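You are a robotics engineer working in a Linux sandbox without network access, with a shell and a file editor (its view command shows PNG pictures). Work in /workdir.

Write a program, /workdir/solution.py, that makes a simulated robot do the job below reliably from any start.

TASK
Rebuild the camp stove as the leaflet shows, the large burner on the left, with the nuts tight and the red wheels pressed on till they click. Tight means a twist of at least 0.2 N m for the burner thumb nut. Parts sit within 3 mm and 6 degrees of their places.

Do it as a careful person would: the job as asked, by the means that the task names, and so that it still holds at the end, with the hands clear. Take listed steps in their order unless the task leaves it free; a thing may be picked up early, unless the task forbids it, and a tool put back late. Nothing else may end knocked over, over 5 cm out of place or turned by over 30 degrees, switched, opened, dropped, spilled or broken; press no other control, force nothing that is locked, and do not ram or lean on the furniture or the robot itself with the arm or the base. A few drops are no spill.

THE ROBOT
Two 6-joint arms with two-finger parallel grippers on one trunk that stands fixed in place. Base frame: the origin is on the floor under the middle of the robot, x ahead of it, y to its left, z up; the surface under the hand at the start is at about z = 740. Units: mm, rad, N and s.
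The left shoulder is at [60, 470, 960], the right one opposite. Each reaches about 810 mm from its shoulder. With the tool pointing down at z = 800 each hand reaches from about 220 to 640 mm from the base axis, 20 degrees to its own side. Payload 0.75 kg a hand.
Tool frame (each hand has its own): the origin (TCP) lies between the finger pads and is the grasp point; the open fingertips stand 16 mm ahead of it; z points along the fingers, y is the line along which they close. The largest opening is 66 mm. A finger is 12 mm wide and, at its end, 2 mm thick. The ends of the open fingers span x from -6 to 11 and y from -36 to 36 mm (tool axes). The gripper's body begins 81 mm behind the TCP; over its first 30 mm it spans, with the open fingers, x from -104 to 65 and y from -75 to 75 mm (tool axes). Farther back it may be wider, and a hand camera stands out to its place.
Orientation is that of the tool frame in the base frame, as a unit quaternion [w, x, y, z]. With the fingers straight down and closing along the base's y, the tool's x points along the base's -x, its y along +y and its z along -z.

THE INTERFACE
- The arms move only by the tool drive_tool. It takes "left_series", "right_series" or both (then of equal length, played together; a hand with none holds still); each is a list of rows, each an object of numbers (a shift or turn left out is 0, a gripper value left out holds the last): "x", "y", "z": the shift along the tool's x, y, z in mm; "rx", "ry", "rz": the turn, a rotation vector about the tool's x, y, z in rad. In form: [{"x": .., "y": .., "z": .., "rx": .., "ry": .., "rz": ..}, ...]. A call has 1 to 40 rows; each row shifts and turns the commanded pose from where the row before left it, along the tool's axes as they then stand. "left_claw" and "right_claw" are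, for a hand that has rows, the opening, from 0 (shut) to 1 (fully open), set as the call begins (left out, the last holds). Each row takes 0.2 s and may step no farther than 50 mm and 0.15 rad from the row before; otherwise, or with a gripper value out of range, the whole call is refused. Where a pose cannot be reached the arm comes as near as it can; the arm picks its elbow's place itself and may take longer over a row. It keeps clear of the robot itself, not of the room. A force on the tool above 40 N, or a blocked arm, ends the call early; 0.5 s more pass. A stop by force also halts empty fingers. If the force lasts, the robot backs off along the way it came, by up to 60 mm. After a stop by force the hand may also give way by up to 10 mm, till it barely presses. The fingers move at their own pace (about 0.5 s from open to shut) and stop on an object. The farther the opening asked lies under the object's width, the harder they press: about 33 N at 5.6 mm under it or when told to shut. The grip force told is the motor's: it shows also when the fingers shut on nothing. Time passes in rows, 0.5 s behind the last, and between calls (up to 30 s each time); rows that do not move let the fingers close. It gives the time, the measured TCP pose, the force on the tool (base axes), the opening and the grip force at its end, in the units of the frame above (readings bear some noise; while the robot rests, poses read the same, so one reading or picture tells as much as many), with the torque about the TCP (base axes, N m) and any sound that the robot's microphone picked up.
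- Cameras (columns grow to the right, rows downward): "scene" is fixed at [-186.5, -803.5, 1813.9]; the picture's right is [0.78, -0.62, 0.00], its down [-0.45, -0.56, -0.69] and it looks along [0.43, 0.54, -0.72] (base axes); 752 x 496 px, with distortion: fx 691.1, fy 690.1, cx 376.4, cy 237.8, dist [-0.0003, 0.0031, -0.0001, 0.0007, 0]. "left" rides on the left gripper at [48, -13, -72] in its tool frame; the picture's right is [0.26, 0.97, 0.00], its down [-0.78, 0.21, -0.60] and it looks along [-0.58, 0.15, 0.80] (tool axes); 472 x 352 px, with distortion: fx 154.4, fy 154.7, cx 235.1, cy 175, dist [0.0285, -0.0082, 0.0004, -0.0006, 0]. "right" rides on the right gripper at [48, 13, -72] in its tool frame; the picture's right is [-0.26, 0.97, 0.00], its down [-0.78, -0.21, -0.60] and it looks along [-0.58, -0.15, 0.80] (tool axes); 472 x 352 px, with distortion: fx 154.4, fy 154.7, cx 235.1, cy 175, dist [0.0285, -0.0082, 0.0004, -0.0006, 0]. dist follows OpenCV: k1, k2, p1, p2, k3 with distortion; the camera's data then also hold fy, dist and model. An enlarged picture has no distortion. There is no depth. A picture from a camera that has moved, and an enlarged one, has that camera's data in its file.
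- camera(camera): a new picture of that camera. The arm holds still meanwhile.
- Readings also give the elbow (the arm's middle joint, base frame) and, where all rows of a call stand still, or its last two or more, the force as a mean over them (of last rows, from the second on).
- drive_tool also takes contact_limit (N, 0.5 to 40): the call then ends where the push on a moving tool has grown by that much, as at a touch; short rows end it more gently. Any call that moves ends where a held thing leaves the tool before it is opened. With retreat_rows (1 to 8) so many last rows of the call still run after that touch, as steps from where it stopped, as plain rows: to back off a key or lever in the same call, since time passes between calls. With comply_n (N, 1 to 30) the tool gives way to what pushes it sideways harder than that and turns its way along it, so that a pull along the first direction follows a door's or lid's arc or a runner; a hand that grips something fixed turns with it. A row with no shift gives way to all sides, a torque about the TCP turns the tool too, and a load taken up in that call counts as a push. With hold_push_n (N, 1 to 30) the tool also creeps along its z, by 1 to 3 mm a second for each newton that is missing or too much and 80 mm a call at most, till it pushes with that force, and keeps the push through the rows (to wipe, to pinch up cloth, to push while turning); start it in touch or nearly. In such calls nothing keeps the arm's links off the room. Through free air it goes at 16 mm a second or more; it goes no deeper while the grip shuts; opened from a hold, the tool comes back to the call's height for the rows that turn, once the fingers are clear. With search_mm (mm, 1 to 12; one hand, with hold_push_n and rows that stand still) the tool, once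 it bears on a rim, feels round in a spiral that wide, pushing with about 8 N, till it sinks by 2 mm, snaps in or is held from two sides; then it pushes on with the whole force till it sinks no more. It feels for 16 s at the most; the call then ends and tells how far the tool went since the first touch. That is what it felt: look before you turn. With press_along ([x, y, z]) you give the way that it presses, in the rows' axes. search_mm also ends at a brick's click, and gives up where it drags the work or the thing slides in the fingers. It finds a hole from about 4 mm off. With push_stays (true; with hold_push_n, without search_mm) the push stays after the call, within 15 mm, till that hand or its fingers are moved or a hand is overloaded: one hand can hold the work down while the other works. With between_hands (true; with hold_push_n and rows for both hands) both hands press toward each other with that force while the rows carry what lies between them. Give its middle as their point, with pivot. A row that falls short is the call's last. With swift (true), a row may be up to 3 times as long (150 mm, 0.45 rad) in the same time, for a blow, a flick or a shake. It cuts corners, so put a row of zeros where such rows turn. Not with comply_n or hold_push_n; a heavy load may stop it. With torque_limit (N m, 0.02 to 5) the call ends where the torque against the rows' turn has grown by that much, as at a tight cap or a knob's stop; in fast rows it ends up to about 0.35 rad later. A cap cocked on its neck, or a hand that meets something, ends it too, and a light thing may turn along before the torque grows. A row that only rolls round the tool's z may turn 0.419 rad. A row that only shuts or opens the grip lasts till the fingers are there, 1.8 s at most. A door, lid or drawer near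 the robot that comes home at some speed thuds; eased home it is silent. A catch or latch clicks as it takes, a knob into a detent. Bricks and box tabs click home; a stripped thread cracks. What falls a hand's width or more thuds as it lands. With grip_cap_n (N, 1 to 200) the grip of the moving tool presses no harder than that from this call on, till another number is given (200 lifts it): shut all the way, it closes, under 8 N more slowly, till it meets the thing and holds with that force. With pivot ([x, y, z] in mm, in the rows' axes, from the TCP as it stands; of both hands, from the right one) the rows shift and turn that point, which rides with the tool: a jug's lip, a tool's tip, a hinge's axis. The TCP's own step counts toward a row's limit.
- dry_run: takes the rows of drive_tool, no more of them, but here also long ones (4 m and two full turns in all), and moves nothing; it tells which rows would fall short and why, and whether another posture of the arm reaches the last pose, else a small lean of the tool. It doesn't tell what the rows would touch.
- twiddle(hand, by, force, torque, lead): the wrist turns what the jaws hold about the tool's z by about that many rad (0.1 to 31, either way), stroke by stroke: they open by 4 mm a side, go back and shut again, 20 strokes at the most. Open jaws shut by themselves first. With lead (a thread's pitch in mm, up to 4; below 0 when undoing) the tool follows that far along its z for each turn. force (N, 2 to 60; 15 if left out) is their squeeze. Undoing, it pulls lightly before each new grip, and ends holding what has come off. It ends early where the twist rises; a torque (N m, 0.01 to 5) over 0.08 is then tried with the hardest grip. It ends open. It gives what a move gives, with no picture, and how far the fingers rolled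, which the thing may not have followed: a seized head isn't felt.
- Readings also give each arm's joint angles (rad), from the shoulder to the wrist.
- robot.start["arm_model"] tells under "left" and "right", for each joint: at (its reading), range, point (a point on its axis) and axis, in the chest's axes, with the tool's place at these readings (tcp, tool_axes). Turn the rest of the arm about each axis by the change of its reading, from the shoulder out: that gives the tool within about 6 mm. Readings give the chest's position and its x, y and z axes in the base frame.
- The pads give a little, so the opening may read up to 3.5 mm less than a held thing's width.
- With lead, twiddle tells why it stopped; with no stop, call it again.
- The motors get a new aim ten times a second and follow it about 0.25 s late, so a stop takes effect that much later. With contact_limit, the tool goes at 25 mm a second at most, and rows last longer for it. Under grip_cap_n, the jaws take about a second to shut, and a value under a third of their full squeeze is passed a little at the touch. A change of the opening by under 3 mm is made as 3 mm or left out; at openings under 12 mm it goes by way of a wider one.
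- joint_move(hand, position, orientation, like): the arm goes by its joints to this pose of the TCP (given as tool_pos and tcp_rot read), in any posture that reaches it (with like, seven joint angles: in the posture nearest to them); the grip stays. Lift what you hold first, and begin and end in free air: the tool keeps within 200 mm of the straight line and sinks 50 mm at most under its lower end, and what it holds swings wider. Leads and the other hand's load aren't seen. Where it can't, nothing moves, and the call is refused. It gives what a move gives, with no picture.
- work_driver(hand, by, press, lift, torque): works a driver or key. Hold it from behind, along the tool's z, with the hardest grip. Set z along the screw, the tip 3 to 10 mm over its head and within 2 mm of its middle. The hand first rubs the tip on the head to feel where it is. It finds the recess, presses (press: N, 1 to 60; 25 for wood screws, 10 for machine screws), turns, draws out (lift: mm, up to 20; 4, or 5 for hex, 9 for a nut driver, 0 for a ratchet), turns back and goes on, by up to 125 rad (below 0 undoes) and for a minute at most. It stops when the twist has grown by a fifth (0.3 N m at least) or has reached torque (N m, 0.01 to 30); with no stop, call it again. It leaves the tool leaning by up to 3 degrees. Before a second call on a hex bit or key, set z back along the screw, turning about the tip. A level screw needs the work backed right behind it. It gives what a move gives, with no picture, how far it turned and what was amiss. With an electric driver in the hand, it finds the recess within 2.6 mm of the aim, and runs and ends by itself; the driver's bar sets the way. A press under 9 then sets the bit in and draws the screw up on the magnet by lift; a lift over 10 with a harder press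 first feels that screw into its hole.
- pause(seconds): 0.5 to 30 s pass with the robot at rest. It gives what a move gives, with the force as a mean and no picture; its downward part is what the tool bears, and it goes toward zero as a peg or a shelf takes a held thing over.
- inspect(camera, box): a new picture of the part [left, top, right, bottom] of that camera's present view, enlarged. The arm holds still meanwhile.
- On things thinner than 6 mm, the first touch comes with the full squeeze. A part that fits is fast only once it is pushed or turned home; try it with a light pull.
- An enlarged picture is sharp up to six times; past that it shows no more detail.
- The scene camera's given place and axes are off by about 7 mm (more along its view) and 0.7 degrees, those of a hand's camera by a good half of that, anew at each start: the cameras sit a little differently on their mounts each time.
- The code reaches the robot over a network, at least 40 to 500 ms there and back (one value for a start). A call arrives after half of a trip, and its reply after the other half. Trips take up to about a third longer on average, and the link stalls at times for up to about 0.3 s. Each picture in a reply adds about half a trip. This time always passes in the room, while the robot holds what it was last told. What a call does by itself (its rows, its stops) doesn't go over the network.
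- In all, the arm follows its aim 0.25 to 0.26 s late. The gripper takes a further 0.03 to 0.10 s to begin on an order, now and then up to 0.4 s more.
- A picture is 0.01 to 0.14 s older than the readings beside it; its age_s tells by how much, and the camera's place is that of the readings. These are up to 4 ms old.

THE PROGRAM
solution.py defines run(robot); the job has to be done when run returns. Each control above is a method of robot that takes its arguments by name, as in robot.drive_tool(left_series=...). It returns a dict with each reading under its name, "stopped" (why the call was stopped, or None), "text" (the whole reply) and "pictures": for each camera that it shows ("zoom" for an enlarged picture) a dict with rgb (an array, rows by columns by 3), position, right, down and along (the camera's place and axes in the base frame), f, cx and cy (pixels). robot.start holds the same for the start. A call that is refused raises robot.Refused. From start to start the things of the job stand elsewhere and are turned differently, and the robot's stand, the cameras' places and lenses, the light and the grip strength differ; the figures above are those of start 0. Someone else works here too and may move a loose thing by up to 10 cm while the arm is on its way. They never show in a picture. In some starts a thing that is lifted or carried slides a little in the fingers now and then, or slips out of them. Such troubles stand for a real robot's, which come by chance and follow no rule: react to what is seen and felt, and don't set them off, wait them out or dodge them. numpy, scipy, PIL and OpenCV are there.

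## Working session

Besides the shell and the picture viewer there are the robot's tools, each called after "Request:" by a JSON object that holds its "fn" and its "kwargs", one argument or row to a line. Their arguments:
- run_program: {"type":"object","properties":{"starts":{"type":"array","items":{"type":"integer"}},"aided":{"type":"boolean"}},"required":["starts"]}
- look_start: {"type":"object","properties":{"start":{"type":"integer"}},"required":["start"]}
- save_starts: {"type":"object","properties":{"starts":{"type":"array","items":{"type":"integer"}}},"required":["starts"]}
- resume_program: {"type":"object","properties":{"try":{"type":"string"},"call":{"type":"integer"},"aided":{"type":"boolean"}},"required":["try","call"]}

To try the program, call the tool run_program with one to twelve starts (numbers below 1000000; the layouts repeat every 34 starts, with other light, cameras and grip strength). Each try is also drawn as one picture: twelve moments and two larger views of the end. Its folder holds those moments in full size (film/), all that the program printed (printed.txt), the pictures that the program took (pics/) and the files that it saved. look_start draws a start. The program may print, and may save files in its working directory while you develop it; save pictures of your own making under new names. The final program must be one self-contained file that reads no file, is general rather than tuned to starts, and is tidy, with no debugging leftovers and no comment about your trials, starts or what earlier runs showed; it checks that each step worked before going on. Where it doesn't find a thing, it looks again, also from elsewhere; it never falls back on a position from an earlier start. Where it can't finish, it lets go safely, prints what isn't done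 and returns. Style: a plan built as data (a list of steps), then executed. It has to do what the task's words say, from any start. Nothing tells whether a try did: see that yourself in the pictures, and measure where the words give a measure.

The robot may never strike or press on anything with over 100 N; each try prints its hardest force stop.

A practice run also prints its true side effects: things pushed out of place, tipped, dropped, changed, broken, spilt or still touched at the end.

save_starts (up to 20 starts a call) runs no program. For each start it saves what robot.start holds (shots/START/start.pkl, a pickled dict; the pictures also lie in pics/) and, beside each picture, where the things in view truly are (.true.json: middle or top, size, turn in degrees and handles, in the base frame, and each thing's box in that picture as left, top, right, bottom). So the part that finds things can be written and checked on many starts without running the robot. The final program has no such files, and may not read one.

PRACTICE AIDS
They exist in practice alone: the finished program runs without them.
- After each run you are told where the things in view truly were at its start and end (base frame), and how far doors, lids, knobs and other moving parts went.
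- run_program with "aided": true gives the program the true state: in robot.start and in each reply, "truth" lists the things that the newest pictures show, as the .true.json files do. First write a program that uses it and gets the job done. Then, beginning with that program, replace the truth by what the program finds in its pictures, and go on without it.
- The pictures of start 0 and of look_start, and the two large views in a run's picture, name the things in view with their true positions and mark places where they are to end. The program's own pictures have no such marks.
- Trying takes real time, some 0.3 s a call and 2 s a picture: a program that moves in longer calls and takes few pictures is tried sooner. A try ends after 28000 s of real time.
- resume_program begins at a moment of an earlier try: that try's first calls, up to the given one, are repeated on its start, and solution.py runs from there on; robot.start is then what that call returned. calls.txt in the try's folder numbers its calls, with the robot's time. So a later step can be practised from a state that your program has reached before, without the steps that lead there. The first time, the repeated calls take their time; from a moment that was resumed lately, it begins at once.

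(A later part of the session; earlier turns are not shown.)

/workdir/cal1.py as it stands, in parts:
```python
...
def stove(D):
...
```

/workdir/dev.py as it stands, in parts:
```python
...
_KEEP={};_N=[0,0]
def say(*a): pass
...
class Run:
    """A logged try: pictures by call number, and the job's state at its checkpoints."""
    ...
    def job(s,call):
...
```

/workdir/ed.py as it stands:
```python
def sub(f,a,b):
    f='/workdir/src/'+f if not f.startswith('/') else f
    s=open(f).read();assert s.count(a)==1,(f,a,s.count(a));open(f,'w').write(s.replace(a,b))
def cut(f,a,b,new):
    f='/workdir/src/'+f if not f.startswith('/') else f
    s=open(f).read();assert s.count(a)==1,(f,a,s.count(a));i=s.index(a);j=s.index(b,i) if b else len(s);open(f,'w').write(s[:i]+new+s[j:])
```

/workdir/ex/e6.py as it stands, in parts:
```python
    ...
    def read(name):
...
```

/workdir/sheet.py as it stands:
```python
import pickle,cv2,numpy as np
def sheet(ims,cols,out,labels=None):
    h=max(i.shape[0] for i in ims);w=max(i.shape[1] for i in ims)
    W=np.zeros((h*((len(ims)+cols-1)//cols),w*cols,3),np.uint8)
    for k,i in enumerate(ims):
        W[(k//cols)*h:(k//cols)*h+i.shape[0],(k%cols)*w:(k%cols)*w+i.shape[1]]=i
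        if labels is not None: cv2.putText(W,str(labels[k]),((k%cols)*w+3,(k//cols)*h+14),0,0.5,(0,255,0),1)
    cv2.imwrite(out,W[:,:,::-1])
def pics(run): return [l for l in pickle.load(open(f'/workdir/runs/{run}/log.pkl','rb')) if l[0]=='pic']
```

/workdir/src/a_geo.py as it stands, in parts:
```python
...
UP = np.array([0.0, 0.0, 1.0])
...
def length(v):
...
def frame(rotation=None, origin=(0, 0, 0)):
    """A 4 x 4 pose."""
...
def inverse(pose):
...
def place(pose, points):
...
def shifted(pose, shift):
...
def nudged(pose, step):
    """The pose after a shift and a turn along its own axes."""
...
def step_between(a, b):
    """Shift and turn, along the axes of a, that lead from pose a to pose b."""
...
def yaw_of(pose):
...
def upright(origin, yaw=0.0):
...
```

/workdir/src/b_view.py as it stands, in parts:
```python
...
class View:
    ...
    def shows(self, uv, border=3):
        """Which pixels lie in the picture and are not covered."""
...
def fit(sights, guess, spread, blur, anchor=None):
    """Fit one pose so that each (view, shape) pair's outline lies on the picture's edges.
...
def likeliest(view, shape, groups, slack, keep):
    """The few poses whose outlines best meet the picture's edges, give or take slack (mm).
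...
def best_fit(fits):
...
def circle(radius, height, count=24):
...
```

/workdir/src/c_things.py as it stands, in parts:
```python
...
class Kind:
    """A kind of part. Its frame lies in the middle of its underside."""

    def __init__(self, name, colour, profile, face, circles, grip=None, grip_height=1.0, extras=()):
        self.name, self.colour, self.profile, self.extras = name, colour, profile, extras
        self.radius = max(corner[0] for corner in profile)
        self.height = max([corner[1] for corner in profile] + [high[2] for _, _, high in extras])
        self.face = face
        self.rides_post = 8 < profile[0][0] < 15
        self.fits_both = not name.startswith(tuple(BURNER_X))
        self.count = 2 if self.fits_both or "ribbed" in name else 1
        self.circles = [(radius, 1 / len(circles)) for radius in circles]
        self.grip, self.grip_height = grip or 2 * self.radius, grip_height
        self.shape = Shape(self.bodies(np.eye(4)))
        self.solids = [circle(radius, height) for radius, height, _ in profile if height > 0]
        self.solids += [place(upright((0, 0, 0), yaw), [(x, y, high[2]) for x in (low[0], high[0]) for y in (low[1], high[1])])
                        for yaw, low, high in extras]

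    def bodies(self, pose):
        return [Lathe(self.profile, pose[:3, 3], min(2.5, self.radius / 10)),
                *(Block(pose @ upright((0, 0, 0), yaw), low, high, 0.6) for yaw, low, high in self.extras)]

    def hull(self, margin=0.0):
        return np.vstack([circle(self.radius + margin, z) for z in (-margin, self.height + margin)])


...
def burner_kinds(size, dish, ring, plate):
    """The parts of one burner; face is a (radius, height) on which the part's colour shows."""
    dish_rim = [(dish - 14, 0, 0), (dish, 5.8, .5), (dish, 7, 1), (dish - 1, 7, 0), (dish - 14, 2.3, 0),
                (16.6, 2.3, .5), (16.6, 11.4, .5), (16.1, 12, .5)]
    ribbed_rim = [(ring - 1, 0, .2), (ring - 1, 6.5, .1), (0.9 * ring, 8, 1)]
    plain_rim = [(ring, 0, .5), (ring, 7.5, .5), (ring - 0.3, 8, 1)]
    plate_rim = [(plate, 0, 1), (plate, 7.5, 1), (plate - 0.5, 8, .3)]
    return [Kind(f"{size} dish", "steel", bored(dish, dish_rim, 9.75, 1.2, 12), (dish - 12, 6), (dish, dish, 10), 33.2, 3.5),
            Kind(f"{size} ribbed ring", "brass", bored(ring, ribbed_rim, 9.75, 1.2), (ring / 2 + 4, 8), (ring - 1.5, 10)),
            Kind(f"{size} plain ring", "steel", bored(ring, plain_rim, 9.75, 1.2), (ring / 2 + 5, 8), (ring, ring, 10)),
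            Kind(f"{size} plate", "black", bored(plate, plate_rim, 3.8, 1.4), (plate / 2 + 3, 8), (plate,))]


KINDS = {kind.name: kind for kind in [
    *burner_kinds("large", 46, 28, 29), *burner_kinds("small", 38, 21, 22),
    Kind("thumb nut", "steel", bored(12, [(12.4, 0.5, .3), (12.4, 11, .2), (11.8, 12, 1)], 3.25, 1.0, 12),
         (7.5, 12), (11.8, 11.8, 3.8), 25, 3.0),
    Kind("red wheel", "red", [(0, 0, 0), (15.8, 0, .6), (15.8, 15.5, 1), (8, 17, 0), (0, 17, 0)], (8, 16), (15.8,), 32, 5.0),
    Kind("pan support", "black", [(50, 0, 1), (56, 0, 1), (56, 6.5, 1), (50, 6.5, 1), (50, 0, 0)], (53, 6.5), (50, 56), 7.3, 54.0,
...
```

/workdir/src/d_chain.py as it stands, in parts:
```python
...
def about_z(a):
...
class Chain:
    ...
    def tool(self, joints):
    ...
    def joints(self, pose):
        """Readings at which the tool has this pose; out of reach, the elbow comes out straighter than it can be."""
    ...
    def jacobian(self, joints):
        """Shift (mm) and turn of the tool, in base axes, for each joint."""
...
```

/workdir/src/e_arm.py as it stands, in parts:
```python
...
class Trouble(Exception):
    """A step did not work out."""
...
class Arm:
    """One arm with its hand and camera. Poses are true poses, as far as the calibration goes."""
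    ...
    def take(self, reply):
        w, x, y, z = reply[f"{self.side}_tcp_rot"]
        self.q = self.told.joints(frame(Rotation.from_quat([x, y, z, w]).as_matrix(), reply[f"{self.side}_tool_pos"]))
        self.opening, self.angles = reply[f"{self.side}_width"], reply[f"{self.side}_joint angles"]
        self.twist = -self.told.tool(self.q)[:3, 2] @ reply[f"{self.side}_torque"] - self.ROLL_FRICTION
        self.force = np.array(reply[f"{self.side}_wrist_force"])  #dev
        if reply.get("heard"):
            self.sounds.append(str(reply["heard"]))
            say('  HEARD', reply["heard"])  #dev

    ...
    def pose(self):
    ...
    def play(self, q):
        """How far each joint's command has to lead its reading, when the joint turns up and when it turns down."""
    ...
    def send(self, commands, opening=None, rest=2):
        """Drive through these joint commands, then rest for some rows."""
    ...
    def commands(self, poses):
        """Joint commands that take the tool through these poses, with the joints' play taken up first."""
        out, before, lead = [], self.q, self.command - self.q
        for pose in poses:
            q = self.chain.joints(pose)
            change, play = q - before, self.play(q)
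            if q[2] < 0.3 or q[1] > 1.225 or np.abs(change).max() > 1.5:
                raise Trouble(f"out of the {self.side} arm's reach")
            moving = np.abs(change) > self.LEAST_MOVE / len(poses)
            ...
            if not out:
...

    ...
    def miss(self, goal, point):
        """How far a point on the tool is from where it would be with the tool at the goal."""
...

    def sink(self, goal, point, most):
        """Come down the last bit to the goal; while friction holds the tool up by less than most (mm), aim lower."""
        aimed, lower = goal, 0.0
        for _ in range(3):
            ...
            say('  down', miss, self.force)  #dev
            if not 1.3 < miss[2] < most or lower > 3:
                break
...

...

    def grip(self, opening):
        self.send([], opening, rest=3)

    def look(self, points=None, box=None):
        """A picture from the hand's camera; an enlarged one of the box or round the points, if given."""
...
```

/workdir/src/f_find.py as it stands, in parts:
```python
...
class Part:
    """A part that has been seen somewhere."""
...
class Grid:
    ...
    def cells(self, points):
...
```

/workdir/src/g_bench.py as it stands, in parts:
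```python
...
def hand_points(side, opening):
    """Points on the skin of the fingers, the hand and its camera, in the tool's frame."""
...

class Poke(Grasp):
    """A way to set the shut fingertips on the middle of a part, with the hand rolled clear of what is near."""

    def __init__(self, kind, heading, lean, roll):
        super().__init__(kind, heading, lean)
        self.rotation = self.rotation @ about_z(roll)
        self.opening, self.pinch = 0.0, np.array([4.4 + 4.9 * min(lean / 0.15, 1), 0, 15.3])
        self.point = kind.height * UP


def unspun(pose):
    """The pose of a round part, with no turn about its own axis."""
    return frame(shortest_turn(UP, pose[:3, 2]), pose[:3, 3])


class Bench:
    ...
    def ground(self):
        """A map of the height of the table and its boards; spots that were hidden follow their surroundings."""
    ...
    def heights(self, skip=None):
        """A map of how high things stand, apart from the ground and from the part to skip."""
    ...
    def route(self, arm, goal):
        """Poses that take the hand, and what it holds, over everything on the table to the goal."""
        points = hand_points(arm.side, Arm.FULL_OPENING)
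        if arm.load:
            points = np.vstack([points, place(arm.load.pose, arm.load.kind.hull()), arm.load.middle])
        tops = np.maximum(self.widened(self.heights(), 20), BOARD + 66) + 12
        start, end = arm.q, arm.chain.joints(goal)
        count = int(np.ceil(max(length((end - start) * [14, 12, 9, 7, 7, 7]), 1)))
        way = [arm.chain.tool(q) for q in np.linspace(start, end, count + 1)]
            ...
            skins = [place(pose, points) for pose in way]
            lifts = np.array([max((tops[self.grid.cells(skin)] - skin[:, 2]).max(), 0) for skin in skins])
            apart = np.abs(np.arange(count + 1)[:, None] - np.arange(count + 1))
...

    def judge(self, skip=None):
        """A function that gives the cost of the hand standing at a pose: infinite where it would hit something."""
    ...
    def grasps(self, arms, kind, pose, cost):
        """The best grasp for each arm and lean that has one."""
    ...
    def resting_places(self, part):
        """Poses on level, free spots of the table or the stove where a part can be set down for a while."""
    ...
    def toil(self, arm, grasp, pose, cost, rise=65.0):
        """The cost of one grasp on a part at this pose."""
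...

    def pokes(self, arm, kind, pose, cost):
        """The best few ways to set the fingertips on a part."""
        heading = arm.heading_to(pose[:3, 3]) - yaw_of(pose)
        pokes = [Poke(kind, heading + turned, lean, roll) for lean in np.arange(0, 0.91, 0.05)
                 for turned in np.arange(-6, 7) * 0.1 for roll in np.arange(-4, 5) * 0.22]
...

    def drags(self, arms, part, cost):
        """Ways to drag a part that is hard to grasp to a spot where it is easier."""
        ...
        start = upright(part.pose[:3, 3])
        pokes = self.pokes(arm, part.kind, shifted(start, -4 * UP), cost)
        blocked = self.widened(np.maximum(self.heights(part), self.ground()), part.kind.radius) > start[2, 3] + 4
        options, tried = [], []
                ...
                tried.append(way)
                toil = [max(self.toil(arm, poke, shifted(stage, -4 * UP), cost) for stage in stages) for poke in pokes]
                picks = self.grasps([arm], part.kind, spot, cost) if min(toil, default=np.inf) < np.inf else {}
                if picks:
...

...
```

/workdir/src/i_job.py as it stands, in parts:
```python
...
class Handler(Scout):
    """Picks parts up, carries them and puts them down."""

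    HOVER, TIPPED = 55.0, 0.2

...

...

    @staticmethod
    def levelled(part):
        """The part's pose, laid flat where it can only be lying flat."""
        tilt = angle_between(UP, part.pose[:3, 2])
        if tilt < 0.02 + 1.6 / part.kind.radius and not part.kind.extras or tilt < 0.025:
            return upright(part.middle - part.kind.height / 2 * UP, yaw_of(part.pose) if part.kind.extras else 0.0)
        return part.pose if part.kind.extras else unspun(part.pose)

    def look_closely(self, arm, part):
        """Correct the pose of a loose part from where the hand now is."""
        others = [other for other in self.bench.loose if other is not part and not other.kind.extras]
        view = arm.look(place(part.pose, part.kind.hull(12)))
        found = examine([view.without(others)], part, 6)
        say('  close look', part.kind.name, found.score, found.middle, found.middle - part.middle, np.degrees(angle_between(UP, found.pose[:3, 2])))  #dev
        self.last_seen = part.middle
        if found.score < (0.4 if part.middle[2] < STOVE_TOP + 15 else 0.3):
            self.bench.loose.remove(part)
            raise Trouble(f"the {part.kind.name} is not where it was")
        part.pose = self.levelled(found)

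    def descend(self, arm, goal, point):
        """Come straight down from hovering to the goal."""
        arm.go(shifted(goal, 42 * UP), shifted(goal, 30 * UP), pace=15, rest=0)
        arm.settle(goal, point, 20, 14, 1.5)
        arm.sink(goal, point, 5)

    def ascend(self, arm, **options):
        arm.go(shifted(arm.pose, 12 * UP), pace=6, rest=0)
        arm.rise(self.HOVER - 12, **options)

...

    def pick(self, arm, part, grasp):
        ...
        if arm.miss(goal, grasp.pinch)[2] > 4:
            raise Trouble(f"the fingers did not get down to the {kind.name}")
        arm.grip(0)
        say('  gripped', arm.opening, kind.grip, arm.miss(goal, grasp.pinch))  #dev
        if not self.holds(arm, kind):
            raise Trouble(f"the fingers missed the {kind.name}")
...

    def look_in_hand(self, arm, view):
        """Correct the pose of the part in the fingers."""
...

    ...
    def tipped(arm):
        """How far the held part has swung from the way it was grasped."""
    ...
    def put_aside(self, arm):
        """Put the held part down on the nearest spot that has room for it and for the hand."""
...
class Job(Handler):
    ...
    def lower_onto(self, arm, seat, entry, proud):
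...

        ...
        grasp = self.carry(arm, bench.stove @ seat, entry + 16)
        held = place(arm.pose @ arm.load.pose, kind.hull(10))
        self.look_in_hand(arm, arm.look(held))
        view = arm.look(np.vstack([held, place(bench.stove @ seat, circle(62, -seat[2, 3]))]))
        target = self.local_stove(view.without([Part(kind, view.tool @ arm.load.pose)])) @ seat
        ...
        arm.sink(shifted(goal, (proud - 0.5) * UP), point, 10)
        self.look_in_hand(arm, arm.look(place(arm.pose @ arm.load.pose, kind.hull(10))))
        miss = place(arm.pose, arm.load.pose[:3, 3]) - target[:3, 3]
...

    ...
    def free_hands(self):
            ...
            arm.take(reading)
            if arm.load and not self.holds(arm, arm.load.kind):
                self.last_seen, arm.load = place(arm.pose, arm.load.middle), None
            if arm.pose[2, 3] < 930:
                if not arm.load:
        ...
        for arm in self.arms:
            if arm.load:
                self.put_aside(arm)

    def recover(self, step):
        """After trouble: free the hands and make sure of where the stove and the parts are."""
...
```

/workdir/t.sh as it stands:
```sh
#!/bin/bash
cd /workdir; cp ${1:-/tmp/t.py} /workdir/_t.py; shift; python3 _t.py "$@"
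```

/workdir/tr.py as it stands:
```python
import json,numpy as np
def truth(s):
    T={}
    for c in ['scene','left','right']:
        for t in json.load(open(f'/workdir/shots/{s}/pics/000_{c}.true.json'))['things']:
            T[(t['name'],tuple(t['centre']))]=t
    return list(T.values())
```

```bash
cd /workdir && grep -n -A45 "STEP set a pan support round the large" runs/028_start24/say.txt | cut -c1-220 | head -90; cat wrap.py dev.py
```

```text
399:[775 1645s] STEP set a pan support round the large burner
400-[775 1645s]    way cost 2.48 0.97
401-[775 1645s]    way cost 1.91 16.23
402-[775 1645s] fetch pan support left Grasp 0.62 [758.23 319.2  778.2 ] direct
403-[778 1660s]   close look pan support 0.73 [757.94 319.3  777.59] [-0.29  0.1  -0.61] 4.74
404-[781 1667s]   down [0.21 0.38 2.27] [ 5.4 -0.6  3.1]
405-[782 1669s]   down [-0.26  0.   -1.53] [-16.7   2.9   1.4]
406-[783 1671s]   gripped 7.30 7.30 [-0.18  0.08 -1.44]
407-[787 1678s]   in hand 0.70 0.70 0.70 529 [-0.94  0.02  0.77  0.23  0.43  0.35] 7.30
408-[788 1678s]   local stove 0.78 493 [ 0.22  0.3   0.23  0.13 -0.06 -0.07]
409-[797 1696s]   down [0.07 0.86 1.59] [-0.1  0.1  2.7]
410-[798 1698s]   down [0.04 0.75 1.39] [-8.8  7.2  3.3]
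411-[799 1700s]   down [0.87 0.23 1.52] [ 1.4 -0.1  5.3]
412-[800 1700s]   in hand 0.57 0.57 0.57 531 [-0.34  0.26  0.05  0.25  0.22  0.07] 7.30
413-[800 1700s]   arrived [0.8  0.66 1.06]
414-[804 1706s]   local stove 0.76 449 [ 0.42  0.53  0.3  -0.04 -0.   -0.01]
415-[804 1706s]   on seat pan support 0.56 [ 0.91  0.38  0.07  0.08 -0.49 -0.23]
416-[804 1706s] checkpoint 14
417-[804 1706s] STEP set a pan support round the small burner
418-[804 1706s]    way cost 0.97 60
419-[804 1706s] fetch pan support right Grasp 0.15 [ 688.3  -459.88  781.69] direct
420-[807 1719s]   close look pan support 0.72 [ 688.94 -459.29  780.74] [ 0.64  0.58 -0.95] 0.36
421-[811 1727s]   down [-0.22  0.06 -0.24] [1.2 0.2 3.3]
422-[812 1729s]   gripped 7.30 7.30 [-0.32  0.06 -0.74]
423-[815 1736s] TROUBLE the right arm does not get there
424-[820 1743s]   refound stove 0.54 932 [ 0.2   0.25  0.41  0.03  0.08 -0.04]
425-[822 1748s]   local stove 0.51 331 [-0.45  0.19  0.61  0.15  0.16 -0.02]
426-[822 1748s]   on seat pan support 0.19 [ 1.69  2.17 -5.74 -2.12 -0.86 -0.38]
427-[824 1752s]   local stove 0.65 245 [-0.11  0.1   0.59  0.13 -0.    0.  ]
428-[824 1752s]   on seat pan support 0.24 [-1.1   2.25 -7.83 -1.45 -0.89 -0.89]
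429-[826 1758s]   local stove 0.60 214 [-0.58 -0.19  0.51  0.09 -0.09  0.11]
430-[826 1758s]   on seat pan support 0.13 [-0.56  1.53 -1.85 -1.26 -0.11  1.75]
431-[857 1819s]   part red wheel [ 460.22 -379.33  757.82] 0.67 0.80
432-[857 1819s]   part red wheel [454.05 383.55 757.6 ] 2.46 0.78
433-[893 1888s]   part red wheel [ 460.36 -379.44  757.56] 0.34 0.79
434-[893 1888s]   part red wheel [453.84 383.63 757.43] 1.22 0.77
435-[899 1920s]   caught 0.12 [ 3.92  0.88 12.22 -4.73 -5.04 12.16]
436-[899 1920s] TROUBLE no pan support is to be seen
437-[906 1942s]   refound stove 0.76 956 [ 0.1  -0.16  0.46  0.    0.05  0.04]
438-[908 1947s]   local stove 0.66 319 [-0.4   0.41  0.61  0.13  0.12 -0.07]
439-[908 1947s]   on seat pan support 0.08 [ 0.41  1.4  -7.96 -0.37  0.18  0.38]
440-[910 1951s]   local stove 0.72 271 [-0.09  0.23  0.48  0.13  0.12 -0.06]
441-[910 1951s]   on seat pan support 0.07 [-0.41 -3.73 -0.16 -3.23 -2.92  5.7 ]
442-[912 1957s]   local stove 0.66 228 [-0.49  0.8   0.12  0.01 -0.26 -0.14]
443-[912 1957s]   on seat pan support 0.10 [ 2.23  1.5  -7.61 -2.08  2.36  0.21]
444-[918 1974s]   part pan support [ 490.14 -149.79  821.62] 5.06 0.68


# ---- development wrapper
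import pickle as _pickle, time as _time, traceback as _traceback
class _Log:
    def __init__(s, robot):
        s._r = robot; s.Refused = robot.Refused; s.start = robot.start; s.calls = []
        if _RESUME:
            s.start = _pickle.loads(_RESUME[0])
            for p in s.start['pictures'].values(): p['rgb'] = np.zeros((352, 472, 3), np.uint8)
        s.calls.append(('start', {}, s._bare(s.start), 0))
    def _bare(s, r):
        return {k: ({c: {a: b for a, b in p.items() if a != 'rgb'} for c, p in v.items()} if k == 'pictures' else v) for k, v in r.items()}
    def __getattr__(s, name):
        def call(**k):
            try:
                r = getattr(s._r, name)(**k)
            except s.Refused as e:
                s.calls.append((name, k, ('refused', str(e)), _time.process_time())); raise
            s.calls.append((name, k, s._bare(r), _time.process_time())); _N[0] = len(s.calls) - 1; _N[1] = r.get('clock', _N[1])
            return r
        return call
_N = [0, 0]
_KEEP = {}
def say(*a):
    with np.printoptions(suppress=True, precision=2, linewidth=200):
        with open('say.txt', 'a') as f: print(f'[{_N[0]} {_N[1]:.0f}s]', *[f'{x:.2f}' if isinstance(x, float) else x for x in a], file=f)
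_run = run
def run(robot):
    log = _Log(robot)
    try:
        _run(log)
    except Exception:
        print(_traceback.format_exc())
    finally:
        if type(robot).__name__ != 'Replay':
            _pickle.dump((log.calls, _KEEP), open('log.pkl', 'wb'))
def _state(job):
    P = lambda ps: [(p.kind.name, p.pose, p.score) for p in ps]
    b = job.bench
    return dict(arms=[dict({k: getattr(a, k) for k in ('mount', 'sightings', 'paints', 'learnt', 'command', 'q')}, errors=a.chain.errors) for a in job.arms],
                stove=b.stove, leaflet=b.leaflet, loose=P(b.loose), fitted=P(b.fitted), tp=b.table_points, wood=np.packbits(b.wood > 0.5 * b.seen), seen=np.packbits(b.seen > 0))
def checkpoint(job, index=0):
    _KEEP.setdefault('states', {})[_N[0]] = _pickle.dumps(dict(_state(job), index=index)); say('checkpoint', index)
def restore(job, s):
    s = _pickle.loads(s); b = job.bench; P = lambda ps: [Part(KINDS[n], p, c) for n, p, c in ps]
    for a, d in zip(job.arms, s['arms']):
        a.chain = Chain(a.shoulder, d.pop('errors')); a.__dict__.update(d)
    b.stove, b.leaflet, b.loose, b.fitted, b.table_points = s['stove'], s['leaflet'], P(s['loose']), P(s['fitted']), s['tp']
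    U = lambda x: np.unpackbits(x)[:b.wood.size].reshape(b.wood.shape).astype(np.float32)
    b.wood, b.seen = U(s['wood']), U(s['seen'])
_RESUME = None
def resumed(job):
    if _RESUME: restore(job, _RESUME[1])
    return _pickle.loads(_RESUME[1]).get('index', 1) if _RESUME else 0
import glob,pickle,json,time
_KEEP={};_N=[0,0]
def say(*a): pass
for _f in sorted(glob.glob('/workdir/src/[a-y]_*.py')): exec(compile(open(_f).read(),_f,'exec'))
from sheet import sheet,pics
from tr import truth
np.set_printoptions(suppress=True,linewidth=200,precision=2)
def draw(view,shape,pose,k=1,im=None,col=(0,255,0),gam=0.7):
    if im is None:
        im=cv2.resize(((view.rgb/255.)**gam*255).astype(np.uint8),None,fx=k,fy=k,interpolation=cv2.INTER_CUBIC)
        m=cv2.resize(view.free,None,fx=k,fy=k,interpolation=cv2.INTER_NEAREST)==0
        im[m,2]=im[m,2]//2+70
    if shape is not None:
      _,uv,_,_=trace(view,outline_in(view,shape,pose),pose)
      for u,v in (uv+0.5)*k-0.5:
        im[int(round(v)),int(round(u))]=col
    return im
def stove_truth(s):
    b=[t for t in truth(s%34) if t['name']=='stove body'][0]
    return upright([*b['centre'][:2],787],np.radians(b['yaw']))@frame(None,[0,15,0])
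import pickle as _pickle
_w=open('/workdir/wrap.py').read();exec(_w[_w.index('def _state'):_w.index('_RESUME = None')])
class Run:
    """A logged try: pictures by call number, and the job's state at its checkpoints."""
    def __init__(s,name):
        s.d=sorted(glob.glob(f'/workdir/runs/{name}*'))[0];s.C,s.K=pickle.load(open(s.d+'/log.pkl','rb'))
        F=sorted((f for f in glob.glob(s.d+'/pics/*.png') if not f.split('/')[-1].startswith('000_')),key=lambda f:int(f.split('/')[-1].split('_')[0]))
        N=[n for n,c in enumerate(s.C) if c[0] in('camera','inspect') and isinstance(c[2],dict)]
        s.F=dict(zip(N,F[-len(N):]))
        s.start=dict(s.C[0][2]);s.start['pictures']={c:dict(p,rgb=np.zeros((352,472,3),np.uint8)) for c,p in s.start['pictures'].items()}
    def job(s,call):
        j=Job(s);S=s.K['states'];restore(j,S[max([k for k in S if k<=call] or [min(S)])]);return j
    def picture(s,n): return dict(list(s.C[n][2]['pictures'].values())[0],rgb=cv2.imread(s.F[n])[:,:,::-1].copy())
    def view(s,n,job=None):
        job=job or s.job(n);side=s.C[n][1]['camera'];a=job.arms[side=='right'];v=View(s.picture(n))
        v.opening=[c[2][side+'_width'] for c in s.C[:n+1] if isinstance(c[2],dict) and side+'_width' in c[2]][-1]
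        v.q=a.told.joints(v.told@inverse(a.CAMERAS[side]));v.arm=a;return a.mask(v)
```

```bash
cd /workdir && grep -n -A60 "STEP fit the large dish" runs/028_start14/say.txt | cut -c1-200 | head -90; cat treal.py
```

```text
45:[69 124s] STEP fit the large dish as layer 1
46-[69 124s]    way cost 19.25 60
47-[69 124s] fetch large dish left Poke 0.90 [750.83 208.17 753.67] [690.   240.   747.78]
48-[71 140s]   close look large dish 0.56 [751.54 208.25 755.84] [0.71 0.09 2.17] 11.91
49-[75 147s]   down [ 0.75 -1.18  3.02] [-10.    2.4   6. ]
50-[76 148s]   down [ 2.39 -1.44  3.19] [-11.9   3.6   8.2]
51-[76 148s] TROUBLE out of the left arm's reach
52-[84 167s]   refound stove 0.77 1441 [ 0.17  0.33  0.04  0.16 -0.05 -0.04]
53-[84 167s]    way cost 18.92 60
54-[84 167s] fetch large dish left Poke 0.90 [751.54 208.25 755.84] [680.   220.   749.97]
55-[87 182s]   close look large dish 0.52 [753.05 205.84 755.21] [ 1.51 -2.42 -0.63] 11.42
56-[90 187s]   down [ 2.23 -0.01  3.7 ] [-7.   4.7  5.4]
57-[90 187s] TROUBLE out of the left arm's reach
58-[98 206s]   refound stove 0.77 1439 [-0.23 -0.16 -0.03  0.17 -0.06  0.  ]
59-[98 206s]    way cost 99 60
60-[98 206s] TROUBLE no hand can bring the large dish to its place
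61-[103 212s]   refound stove 0.77 1439 [ 0.16  0.   -0.1   0.17 -0.07  0.01]
62-[103 212s]    way cost 99 60
63-[103 212s] TROUBLE no hand can bring the large dish to its place
64-[108 218s]   refound stove 0.78 1436 [ 0.11 -0.06 -0.13  0.17 -0.05  0.02]
65-[108 218s]    way cost 99 60
66-[108 218s] TROUBLE no hand can bring the large dish to its place
67-[113 224s]   refound stove 0.77 1437 [-0.15  0.14 -0.09  0.16 -0.07 -0.03]
68-[113 224s]    way cost 99 60
69-[113 224s] TROUBLE no hand can bring the large dish to its place
70-[118 230s]   refound stove 0.78 1440 [ 0.21 -0.01 -0.1   0.17 -0.06  0.01]
71-[118 230s]    way cost 99 60
72-[118 230s] TROUBLE no hand can bring the large dish to its place
73-[123 236s]   refound stove 0.77 1440 [-0.27 -0.05  0.25  0.16 -0.07  0.01]
74-[123 236s]    way cost 99 60
75-[123 236s] TROUBLE no hand can bring the large dish to its place
76-[128 242s]   refound stove 0.77 1443 [ 0.05 -0.08 -0.    0.14 -0.05 -0.01]
77-[128 242s]    way cost 99 60
78-[128 242s] TROUBLE no hand can bring the large dish to its place
from dev import *
import dev,sys
LAY=[('dish',5.4),('ribbed ring',17.4),('plain ring',25.4),('ribbed ring',33.4),('plate',41.4),('thumb nut',49.4),('pan support',0),('red wheel',4)]
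def plan(A,b,label):
    out=[];t0=time.time();C=[]
    dev.say=lambda *a:C.append(a[1])
    for nm,z in LAY:
        for size,x in BURNER_X.items():
            k=KINDS.get(nm) or KINDS[size+' '+nm];loc=upright([x,-90 if 'wheel' in nm else 0,z],np.pi/4 if k.extras else 0);T=b.stove@loc
            O=b.stove@shifted(loc,[-2*x,0,0]) if k.fits_both else None
            P=[p for p in b.loose if p.kind is k]
            if not P: out.append('-')
            else:
              s=''
              try:
                for _ in range(4):
                    C.clear();p,a,g,goal=b.transfer(A,P,T,O);c=C[P.index(p)];s+=f'{a.side[0]}{g.lean*100:.0f}'+('D' if isinstance(g,Poke) else '')+(f'({size[0]} {nm} {c:.0f})' if c>13 else '')
                    if goal is T: break
                    p.pose=goal;s+='>'
                b.loose.remove(p)
              except Trouble:
                c=b.judge(P[0]);s+=f'[{size[0]} {nm} NONE picks {len(b.grasps(A,k,P[0].pose,c))} puts {len(b.grasps(A,k,T,c))}]';b.loose.remove(P[0])
              out.append(s)
            b.fitted.append(Part(k,loc))
    print(label,round(time.time()-t0),' '.join(out),flush=True)
if __name__=='__main__':
  for n in sys.argv[1:]:
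    j=Run(n).job(0);plan(j.arms,j.bench,n)
```

View /workdir/pics/a.png

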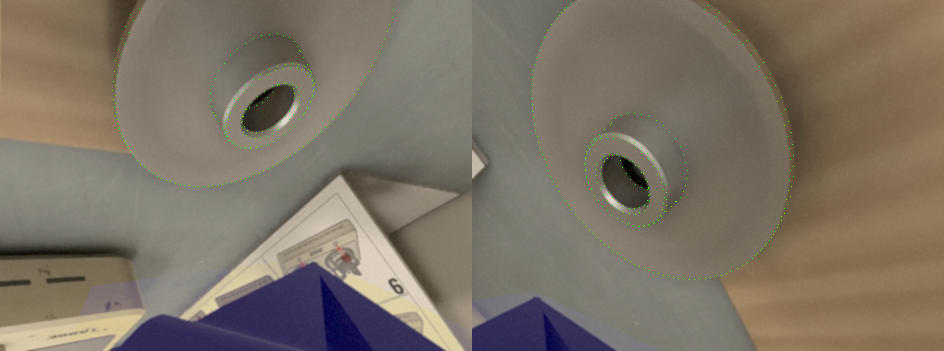

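```bash
cd /workdir && cat > /tmp/t.py <<'E'
from dev import *
import re
for d in sorted(glob.glob('runs/028_*')):
    R=Run(d.split('/')[-1]);L=open(d+'/say.txt').read().splitlines()
    M={m[1]:m for m in R.K['moves']}
    for i,l in enumerate(L):
        if ' down ' in l and ('gripped' in L[i+1] or 'TROUBLE' in L[i+1]):
            n=int(l[1:].split()[0]);m=M.get(n)
            if not m: continue
            side=m[0];F=np.array(R.C[n][2][side+'_wrist_force'])
            if F[2]>7.5:
                a=R.job(n).arms[side=='right'];a.learnt=m[5]
                lead=m[2]-m[3];J=a.chain.jacobian(m[3])
                F2=R.C[n+1][2].get(side+'_wrist_force')
                print(d[-7:],n,L[i-2].split(']',1)[1][:34] if 'close' in L[i-2] else L[i-1].split(']',1)[1][:34],'F',F,'after',F2,'lead',1e3*lead,'play',1e3*a.play(m[3])[0][1],1e3*a.play(m[3])[1][1],'cmd dz',(J@lead)[:3],L[i+1].split(']',1)[1][:60])
E
./t.sh
```

```text
start14 76    close look large dish 0.56 [751 F [-11.9   3.6   8.2] after [-10.5, 2.5, 8.0] lead [ -2.97   1.94 -19.68  16.48   2.74 -16.1 ] play -6.888411206143512 -49.640392896887164 cmd dz [ 2.82 -2.47  5.82]  TROUBLE out of the left arm's reach
start15 192    down [0.85 0.26 1.8 ] [-0.7  1. F [-0.7  0.6 30.9] after [1.1, -0.5, 27.0] lead [  2.83  17.7    7.16  -3.68 -16.44   5.92] play 0.9867309654643807 -29.950287019039006 cmd dz [-3.44 -0.57 -6.08]    gripped 40.80 42 [1.36 0.55 1.76]
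start18 161    down [0.21 0.23 1.7 ] [ 0.1  1. F [ 0.4  2.5 20.2] after [-3.0, 4.0, 16.7] lead [ -2.15   5.38   4.7    1.65 -15.28  -8.71] play -4.98150153268744 -39.803150744496634 cmd dz [-0.59 -0.38 -3.3 ]    gripped 54.80 56 [-0.07 -0.71  1.41]
start18 253    close look large plate 0.76 [34 F [ 0.6 -0.6  7.6] after [-4.3, 1.4, 4.5] lead [ 2.36 -1.33 -1.45 -4.09  0.16  7.58] play -1.8423681487204395 -31.953602793766287 cmd dz [ 0.92 -0.19  0.69]    gripped 55.70 58 [-0.23  0.17 -0.25]
start21 167    close look large plain ring 0.6 F [-0.4 -0.3  7.7] after [0.8, -0.6, 5.3] lead [-2.76  2.   -0.82  2.16  2.48 -4.61] play -1.0179543756308402 -31.15867648451507 cmd dz [-0.34 -0.27 -0.32]    gripped 54.70 56 [ 0.23 -0.59  0.74]
start21 191    close look small plain ring 0.7 F [-9.3  2.2 11.4] after [-10.7, 1.0, 11.1] lead [  1.     7.28 -14.91   5.85  -2.29 -10.81] play -1.1320011387732114 -33.782388313079814 cmd dz [ 5.77 -0.34 -0.05]    gripped 39.80 42 [ 0.67 -0.73  1.16]
start22 201    close look large plain ring 0.7 F [ 2.1 -0.1  9.2] after [-0.8, -0.4, 8.7] lead [-1.27 -1.04  4.3   6.62 -4.11 -5.24] play -1.2479117573379537 -32.949907471934644 cmd dz [-0.65  0.68 -0.38]    gripped 54.90 56 [-0.24 -0.59  0.12]
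start22 222    down [1.48 0.04 1.5 ] [-8.9 15. F [-7.2 15.   8. ] after [-8.5, 15.5, 5.2] lead [  2.57   1.3  -16.08  -5.09  -5.1    4.04] play -5.978464415548907 -49.85394394456399 cmd dz [ 3.67 -4.15  5.99]    gripped 40.60 42 [ 2.22 -2.68  1.58]
start25 189    down [2.41 1.13 1.96] [-11.9    F [-12.3   1.6  20. ] after [-11.2, 1.9, 18.0] lead [ -1.12  11.35 -11.67  -5.04 -15.15  27.21] play -2.504586086227174 -33.030566752996755 cmd dz [ 5.45  0.96 -3.29]    gripped 55.00 56 [3.15 1.67 1.12]
start25 966    down [4.52 0.19 3.17] [-15.   - F [-16.4  -1.9  25.1] after [-9.7, 0.6, 24.3] lead [ -2.81  24.21 -11.18  -3.59 -10.68  -2.21] play -0.2502924701698775 -34.77334986163624 cmd dz [ 2.48 -0.46 -6.52]    gripped 30.40 32 [11.23  1.01  3.14]
start28 173    down [ 2.63 -0.41  1.59] [-12.4 F [-9.8  3.8 18.9] after [-8.5, 3.1, 18.7] lead [  0.05  12.9  -15.8   -2.84  -9.2   -1.91] play -0.3351885661297257 -35.17990427330319 cmd dz [ 6.27 -1.34 -1.7 ]    gripped 54.70 56 [ 3.3  -0.89  1.38]
start29 167    close look large plain ring 0.7 F [-0.3  1.  14.2] after [-1.7, 1.0, 11.7] lead [ -1.74   1.38   3.79  -2.06 -10.8   -3.63] play -3.8498209231546086 -42.740853255028185 cmd dz [-0.42 -1.02 -1.3 ]    gripped 53.30 56 [-0.53 -1.36  1.14]
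start31 186    close look small plain ring 0.7 F [0.2 0.7 9.7] after [0.6, 0.9, 4.5] lead [ 1.39  0.48  1.68 -5.89 -1.46 11.1 ] play 1.3253626958625793 -25.434179494271664 cmd dz [-0.35 -0.27 -0.29]  TROUBLE the right arm stopped: stopped in row 1 (right hand
```

```bash
cd /workdir && cp -r src src_028 && cat > _e.py <<'E'
from ed import *
# force kept, relax, marginal reach
sub('e_arm.py','''        self.force = np.array(reply[f"{self.side}_wrist_force"])  #dev
''','''        self.force = np.array(reply[f"{self.side}_wrist_force"])
''')
sub('e_arm.py','q[2] < 0.3 or q[1] > 1.225 or','q[2] < 0.25 or q[1] > 1.27 or')
sub('e_arm.py','''    def sink(self, goal, point, most):
        """Come down the last bit to the goal; while friction holds the tool up by less than most (mm), aim lower."""
''','''    def sink(self, goal, point, most, touch=np.inf):
        """Come down the last bit to the goal, or until the tool bears on something with touch (N).

        While friction holds the tool up by less than most (mm), it aims lower.
        """
''')
sub('e_arm.py','if not 1.3 < miss[2] < most or lower > 3:','if not 1.3 < miss[2] < most or lower > 3 or self.force[2] > touch:')
sub('e_arm.py','''    def grip(self, opening):''','''    def relax(self):
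        """Stay in place and stop pushing."""
        self.send([self.q + self.play(self.q).mean(0)], rest=1)

    def grip(self, opening):''')
sub('i_job.py','HOVER, TIPPED = 55.0, 0.2','HOVER, TIPPED, TOUCH = 55.0, 0.2, 9.0')
sub('i_job.py','arm.sink(goal, point, 5)','arm.sink(goal, point, 5, self.TOUCH)')
sub('i_job.py','''            raise Trouble(f"the fingers did not get down to the {kind.name}")
''','''            raise Trouble(f"the fingers did not get down to the {kind.name}")
        if arm.force[2] > self.TOUCH:
            arm.relax()
''')
# part in the hand
cut('i_job.py','    def look_in_hand(self, arm, view):','    @staticmethod\n    def tipped','''    @staticmethod
    def find_in_hand(arm):
        """Correct the pose of the part in the fingers, which may have slid or swung. Tells whether it was seen."""
        load, spread = arm.load, [5, .4, 4, .005, .15, .02]
        view = arm.look(place(arm.pose @ load.pose, load.kind.hull(10)))
        sight, was, pivot = [(view, load.kind.shape)], view.tool @ load.pose, view.tool @ frame(None, arm.grasp.pinch)
        _KEEP.setdefault('hand', []).append((view.call, load.kind.name, load.pose.copy(), arm.grasp.pinch))  #dev
        still = fit(sight, was, [1.5, .4, 1, .005, .02, .01], 1.5)
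        slid = best_fit([fit(sight, nudged(was, [x, 0, z, 0, 0, 0]), spread, 2.5, was)
                         for x, z in ((0, 0), (-5, 0), (5, 0), (0, -4))])
        found = slid if slid.score > 1.15 * still.score else still
        if found.score < 0.45:
            groups = [[nudged(pivot, [x, 0, z, 0, angle, 0]) @ inverse(pivot) @ was
                       for x in (-6, -3, 0, 3, 6) for z in (-3, 0, 3)] for angle in np.arange(-16, 17) * 0.04]
            swung = best_fit([fit(sight, guess, spread, 2.5) for guess in likeliest(view, load.kind.shape, groups, 2, 8)])
            found = swung if swung.score > 1.25 * found.score else found
        say('  in hand', still.score, slid.score, found.score, found.count, step_between(was, found.pose) * [1, 1, 1, 57, 57, 57], arm.opening)  #dev
        if found.score > 0.25:
            load.pose = inverse(view.tool) @ found.pose
        return found.score > 0.25

    def check_hold(self, arm):
        if not self.holds(arm, arm.load.kind) or not self.find_in_hand(arm):
            raise Trouble(f"the {arm.load.kind.name} has slipped")
        if self.tipped(arm) > self.TIPPED:
            raise Trouble(f"the {arm.load.kind.name} has tipped in the fingers")

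''')
sub('i_job.py','''        held = place(arm.pose @ arm.load.pose, kind.hull(10))
        self.look_in_hand(arm, arm.look(held))
''','''        self.check_hold(arm)
        held = place(arm.pose @ arm.load.pose, kind.hull(10))
''')
sub('i_job.py','self.look_in_hand(arm, arm.look(place(arm.pose @ arm.load.pose, kind.hull(10))))','self.check_hold(arm)')
sub('i_job.py','if arm.load and not self.holds(arm, arm.load.kind):','if arm.load and arm.opening < arm.load.kind.grip - self.SQUASH:')
sub('i_job.py','''            if arm.pose[2, 3] < 930:''','''            if arm.pose[2, 3] < (980 if arm.load else 930):''')
sub('i_job.py','''            if arm.load:
                self.put_aside(arm)
''','''            if arm.load:
                self.find_in_hand(arm)
                self.put_aside(arm)
''')
sub('i_job.py','HOVER, TIPPED, TOUCH = 55.0, 0.2, 9.0','HOVER, TIPPED, TOUCH, SQUASH = 55.0, 0.2, 9.0, 5.5')
sub('i_job.py','''    @staticmethod
    def holds(arm, kind):
        return kind.grip - 5.5 <''','''    def holds(self, arm, kind):
        return kind.grip - self.SQUASH <''')
# room for a load to swing
sub('g_bench.py','''        points = hand_points(arm.side, Arm.FULL_OPENING)
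        if arm.load:
            points = np.vstack([points, place(arm.load.pose, arm.load.kind.hull()), arm.load.middle])
''','''        points = hand_points(arm.side, Arm.FULL_OPENING)
        swing = np.zeros(len(points))
        if arm.load:
            load = np.vstack([place(arm.load.pose, arm.load.kind.hull()), arm.load.middle])
            points, swing = np.vstack([points, load]), np.r_[swing, 0.35 * np.linalg.norm(load - arm.grasp.pinch, axis=1)]
''')
sub('g_bench.py','max((tops[self.grid.cells(skin)] - skin[:, 2]).max(), 0)','max((tops[self.grid.cells(skin)] + swing - skin[:, 2]).max(), 0)')
sub('g_bench.py','''"""Poses that take the hand, and what it holds, over everything on the table to the goal."""''','''"""Poses that take the hand over everything on the table to the goal, with room for a load to swing."""''')
# pokes on the near side
cut('g_bench.py','class Poke(Grasp):','def unspun','''class Poke(Grasp):
    """A way to set the shut fingertips on a part, in its middle or on its near side, with the hand rolled."""

    def __init__(self, kind, heading, lean, roll, near_side):
        super().__init__(kind, heading, lean)
        self.rotation = self.rotation @ about_z(roll)
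        self.opening, self.pinch = 0.0, np.array([4.4 + 4.9 * min(lean / 0.15, 1), 0, 15.3])
        back, height = kind.ledge if near_side else (0.0, kind.height)
        self.point, self.near_side = about_z(heading) @ [-back, 0, height], near_side


''')
sub('g_bench.py','''    def pokes(self, arm, kind, pose, cost):''','''    def pokes(self, arm, kind, pose, cost, near_side=False):''')
sub('g_bench.py','Poke(kind, heading + turned, lean, roll) for lean','Poke(kind, heading + turned, lean, roll, near_side) for lean')
sub('g_bench.py','''        pokes = self.pokes(arm, part.kind, shifted(start, -4 * UP), cost)
''','''        pokes = [poke for near_side in (False, True)
                 for poke in self.pokes(arm, part.kind, shifted(start, -4 * UP), cost, near_side)]
''')
sub('g_bench.py','''                toil = [max(self.toil(arm, poke, shifted(stage, -4 * UP), cost) for stage in stages) for poke in pokes]
''','''                toil = [max(self.toil(arm, poke, shifted(stage, -4 * UP), cost) for stage in stages) + 2 * poke.near_side
                        for poke in pokes]
''')
sub('c_things.py','''    def __init__(self, name, colour, profile, face, circles, grip=None, grip_height=1.0, extras=()):''','''    def __init__(self, name, colour, profile, face, circles, grip=None, grip_height=1.0, extras=(), ledge=None):''')
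sub('c_things.py','''        self.face = face
''','''        self.face, self.ledge = face, ledge or face
''')
sub('c_things.py','''(dish - 12, 6), (dish, dish, 10), 33.2, 3.5),''','''(dish - 12, 6), (dish, dish, 10),
                 33.2, 3.5, ledge=(dish / 2 + 3, 2.3)),''')
sub('c_things.py','''    """A kind of part. Its frame lies in the middle of its underside."""''','''    """A kind of part. Its frame lies in the middle of its underside.

    face is a (radius, height) at which its colour shows, ledge one at which a fingertip can bear on it.
    """''')
sub('c_things.py','''"""The parts of one burner; face is a (radius, height) on which the part's colour shows."""''','''"""The parts of one burner, by their radii."""''')
E
python3 _e.py && python3 build.py dev && python3 treal.py 028_start14
cat > /tmp/t.py <<'E'
from dev import *
import dev
rng=np.random.default_rng(0)
res=collections.defaultdict(list)
class A: pass
for d in sorted(glob.glob('runs/028_*'))[1:8]:
    R=Run(d.split('/')[-1])
    for n,name,pose,*_ in R.K.get('hand',[])[::2]:
        k=KINDS[name];job=R.job(n);v=R.view(n,job)
        if name!='pan support' and rng.random()<0.6: continue
        a=A();a.look=lambda *x:v;a.pose=v.tool;a.grasp=A();a.grasp.pinch=np.array([5,0,15.3]);v.call=n;a.opening=0
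        a.load=Part(k,pose.copy());Handler.find_in_hand(a);true=a.load.pose
        for rep in range(3 if k.extras else 1):
            ang=rng.choice([-1,1])*rng.uniform(.12,.6);x=rng.uniform(-5,5);z=rng.uniform(-2,2)
            P=frame(None,a.grasp.pinch)
            a.load=Part(k,P@inverse(nudged(P,[x,0,z,0,ang,0]))@true)
            t=time.time();ok=Handler.find_in_hand(a);e=step_between(true,a.load.pose)
            good=ok and length(e[:3])<2.5 and abs(e[4])<0.06
            res[name.replace('large ','').replace('small ','')].append(good)
            if not good: print(d[-7:],n,name,ok,round(ang,2),round(x,1),e*[1,1,1,57,57,57],round(time.time()-t,1))
for k,v in res.items(): print(k,sum(v),len(v))
E
./t.sh
```

```text
2035 lines
028_start14 58 l90D(l dish 19)>[l dish NONE picks 7 puts 3] r30 l0>r90 r30 l0(l plain ring 15)>r90 r70 l15(l ribbed ring 15)>r90 r30 l0(l plate 15)>r80 r-30 r80 l42 r70 l30 r62>l80 l15
start15 77 large dish True 0.14 -4.8 [ 1.64 -0.15 -2.41  0.12 -1.33 -0.01] 0.1
start15 102 small dish True -0.41 2.3 [ 1.95 -0.34 -2.68  0.31 -1.48  0.01] 0.4
start18 708 red wheel True 0.47 -4.8 [  5.84  -0.37  -0.22   0.35 -26.35  -0.07] 0.1
start21 800 red wheel True -0.49 -1.9 [-0.43  0.06  0.37 -0.05  4.37 -0.17] 0.1
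start21 833 red wheel True 0.37 -1.6 [  4.01  -0.39   1.21  -0.07 -19.21   0.02] 0.1
start25 868 pan support True -0.21 3.6 [-0.01  0.16 -3.73 -0.35  3.37  0.12] 0.2
start25 893 pan support True -0.28 4.4 [-0.86  0.03 -5.8   0.17  6.61  0.26] 0.2
start27 768 pan support True -0.23 2.5 [ 0.13  0.17 -3.56  0.35  3.1  -0.74] 0.2
start27 848 red wheel True 0.21 2.5 [ 2.13  0.07 -1.57 -0.21 -8.02 -0.09] 0.1
dish 4 6
ribbed ring 10 10
plate 12 12
pan support 39 42
plain ring 5 5
thumb nut 5 5
red wheel 1 5
```

```bash
cd /workdir && cat > _e.py <<'E'
from ed import *
sub('i_job.py','        if found.score < 0.45:\n            groups','        if found is slid or found.score < 0.45:\n            groups')
sub('i_job.py','found = swung if swung.score > 1.25 * found.score else found','found = swung if swung.score > max(1.25 * still.score, 1.1 * found.score) else found')
E
python3 _e.py; ./t.sh
cat > /tmp/t.py <<'E'
from dev import *
import dev
class A: pass
n0=0
for d in sorted(glob.glob('runs/028_*'))[1:]:
    R=Run(d.split('/')[-1])
    for n,name,pose,*_ in R.K.get('hand',[]):
        k=KINDS[name];job=R.job(n);v=R.view(n,job)
        a=A();a.look=lambda *x:v;a.pose=v.tool;a.grasp=A();a.grasp.pinch=np.array([5,0,15.3]);v.call=n;a.opening=0
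        out=[];dev.say=lambda *x:out.append(x)
        a.load=Part(k,pose.copy());Handler.find_in_hand(a);o=out[0];n0+=1
        if o[3] not in (o[1],o[2]): print(d[-7:],n,name,np.array(o[1:4]),o[5])
print(n0)
E
./t.sh
```

```text
start15 102 small dish True -0.41 2.3 [ 1.95 -0.34 -2.68  0.31 -1.48  0.01] 0.5
start18 708 red wheel True 0.47 -4.8 [ 1.9  -0.01 -1.18  0.17 -7.47 -0.16] 0.4
start21 833 red wheel True 0.37 -1.6 [  4.01  -0.39   1.21  -0.07 -19.21   0.02] 0.1
start27 848 red wheel True 0.21 2.5 [ 2.13  0.07 -1.57 -0.21 -8.02 -0.09] 0.1
dish 5 6
ribbed ring 10 10
plate 12 12
pan support 42 42
plain ring 5 5
thumb nut 5 5
red wheel 2 5
356
```

```bash
cd /workdir && cat > /tmp/t.py <<'E'
from dev import *
j=Run('028_start14').job(0);b=j.bench;A=j.arms
k=KINDS['large dish'];p=[p for p in b.loose if p.kind is k][0];T=b.stove@upright([-80,0,5.4])
print('stove',b.stove[:3,3],np.degrees(yaw_of(b.stove)),'seat',T[:3,3])
c=b.judge(p)
for o in sorted(b.drags(A,p,c),key=lambda o:o[0])[:8]:
    g=o[3];print(round(o[0],1),g.near_side,round(g.lean,2),round(g.cost,1),o[4][:3,3],A[0].chain.joints(g.tool(shifted(upright(p.pose[:3,3]),-4*UP))))
o=min(b.drags(A,p,c),key=lambda o:o[0]);p.pose=o[4]
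picks,puts=(b.grasps(A,k,x,b.judge(p)) for x in (p.pose,T))
print({(a.side,l):round(g.cost,1) for (a,l),g in picks.items()},{(a.side,l):round(g.cost,1) for (a,l),g in puts.items()})
S=b.resting_places(p);print(len(S))
im=np.zeros(b.wood.shape+(3,),np.uint8);H=np.maximum(b.ground(),b.heights(p));im[:]=np.clip((H-730)*3,0,255)[...,None].astype(np.uint8)
for s in S: im[b.grid.cells(s[:3,3])]=(0,255,0)
for s in S:
    g=b.grasps(A,k,s,b.judge(p))
    if any(q in picks for q in g): cv2.circle(im,tuple(int(x) for x in b.grid.cells(s[:3,3]))[::-1],1,(255,0,0),-1)
    if any(q in puts for q in g): cv2.circle(im,tuple(int(x) for x in b.grid.cells(s[:3,3]))[::-1],2,(0,0,255),1)
cv2.imwrite('pics/a.png',cv2.resize(im[::-1,::-1],None,fx=1.5,fy=1.5))
E
./t.sh
```

```text
stove [562.81 -32.65 787.5 ] 174.8843958618667 seat [642.49 -39.78 792.9 ]
12.7 False 0.9 6.4 [690.   240.   747.78] [-0.29  1.2   0.78 -0.78  0.43  1.65]
13.3 False 0.9 6.4 [680.   220.   747.78] [-0.44  1.2   0.77  0.8   0.43 -1.64]
13.3 False 0.9 6.4 [680.   290.   747.78] [-0.29  1.2   0.78 -0.78  0.43  1.65]
13.9 False 0.9 6.4 [680.   270.   747.78] [-0.29  1.2   0.78 -0.78  0.43  1.65]
{('left', 0.42): np.float64(1.2), ('left', 0.5): np.float64(0.3), ('left', 0.56): np.float64(0.3), ('left', 0.62): np.float64(0.5), ('left', 0.7): np.float64(0.7), ('left', 0.8): np.float64(0.9), ('left', 0.9): np.float64(1.8)} {('right', 0.7): np.float64(6.9), ('right', 0.8): np.float64(3.3), ('right', 0.9): np.float64(3.7)}
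144
```

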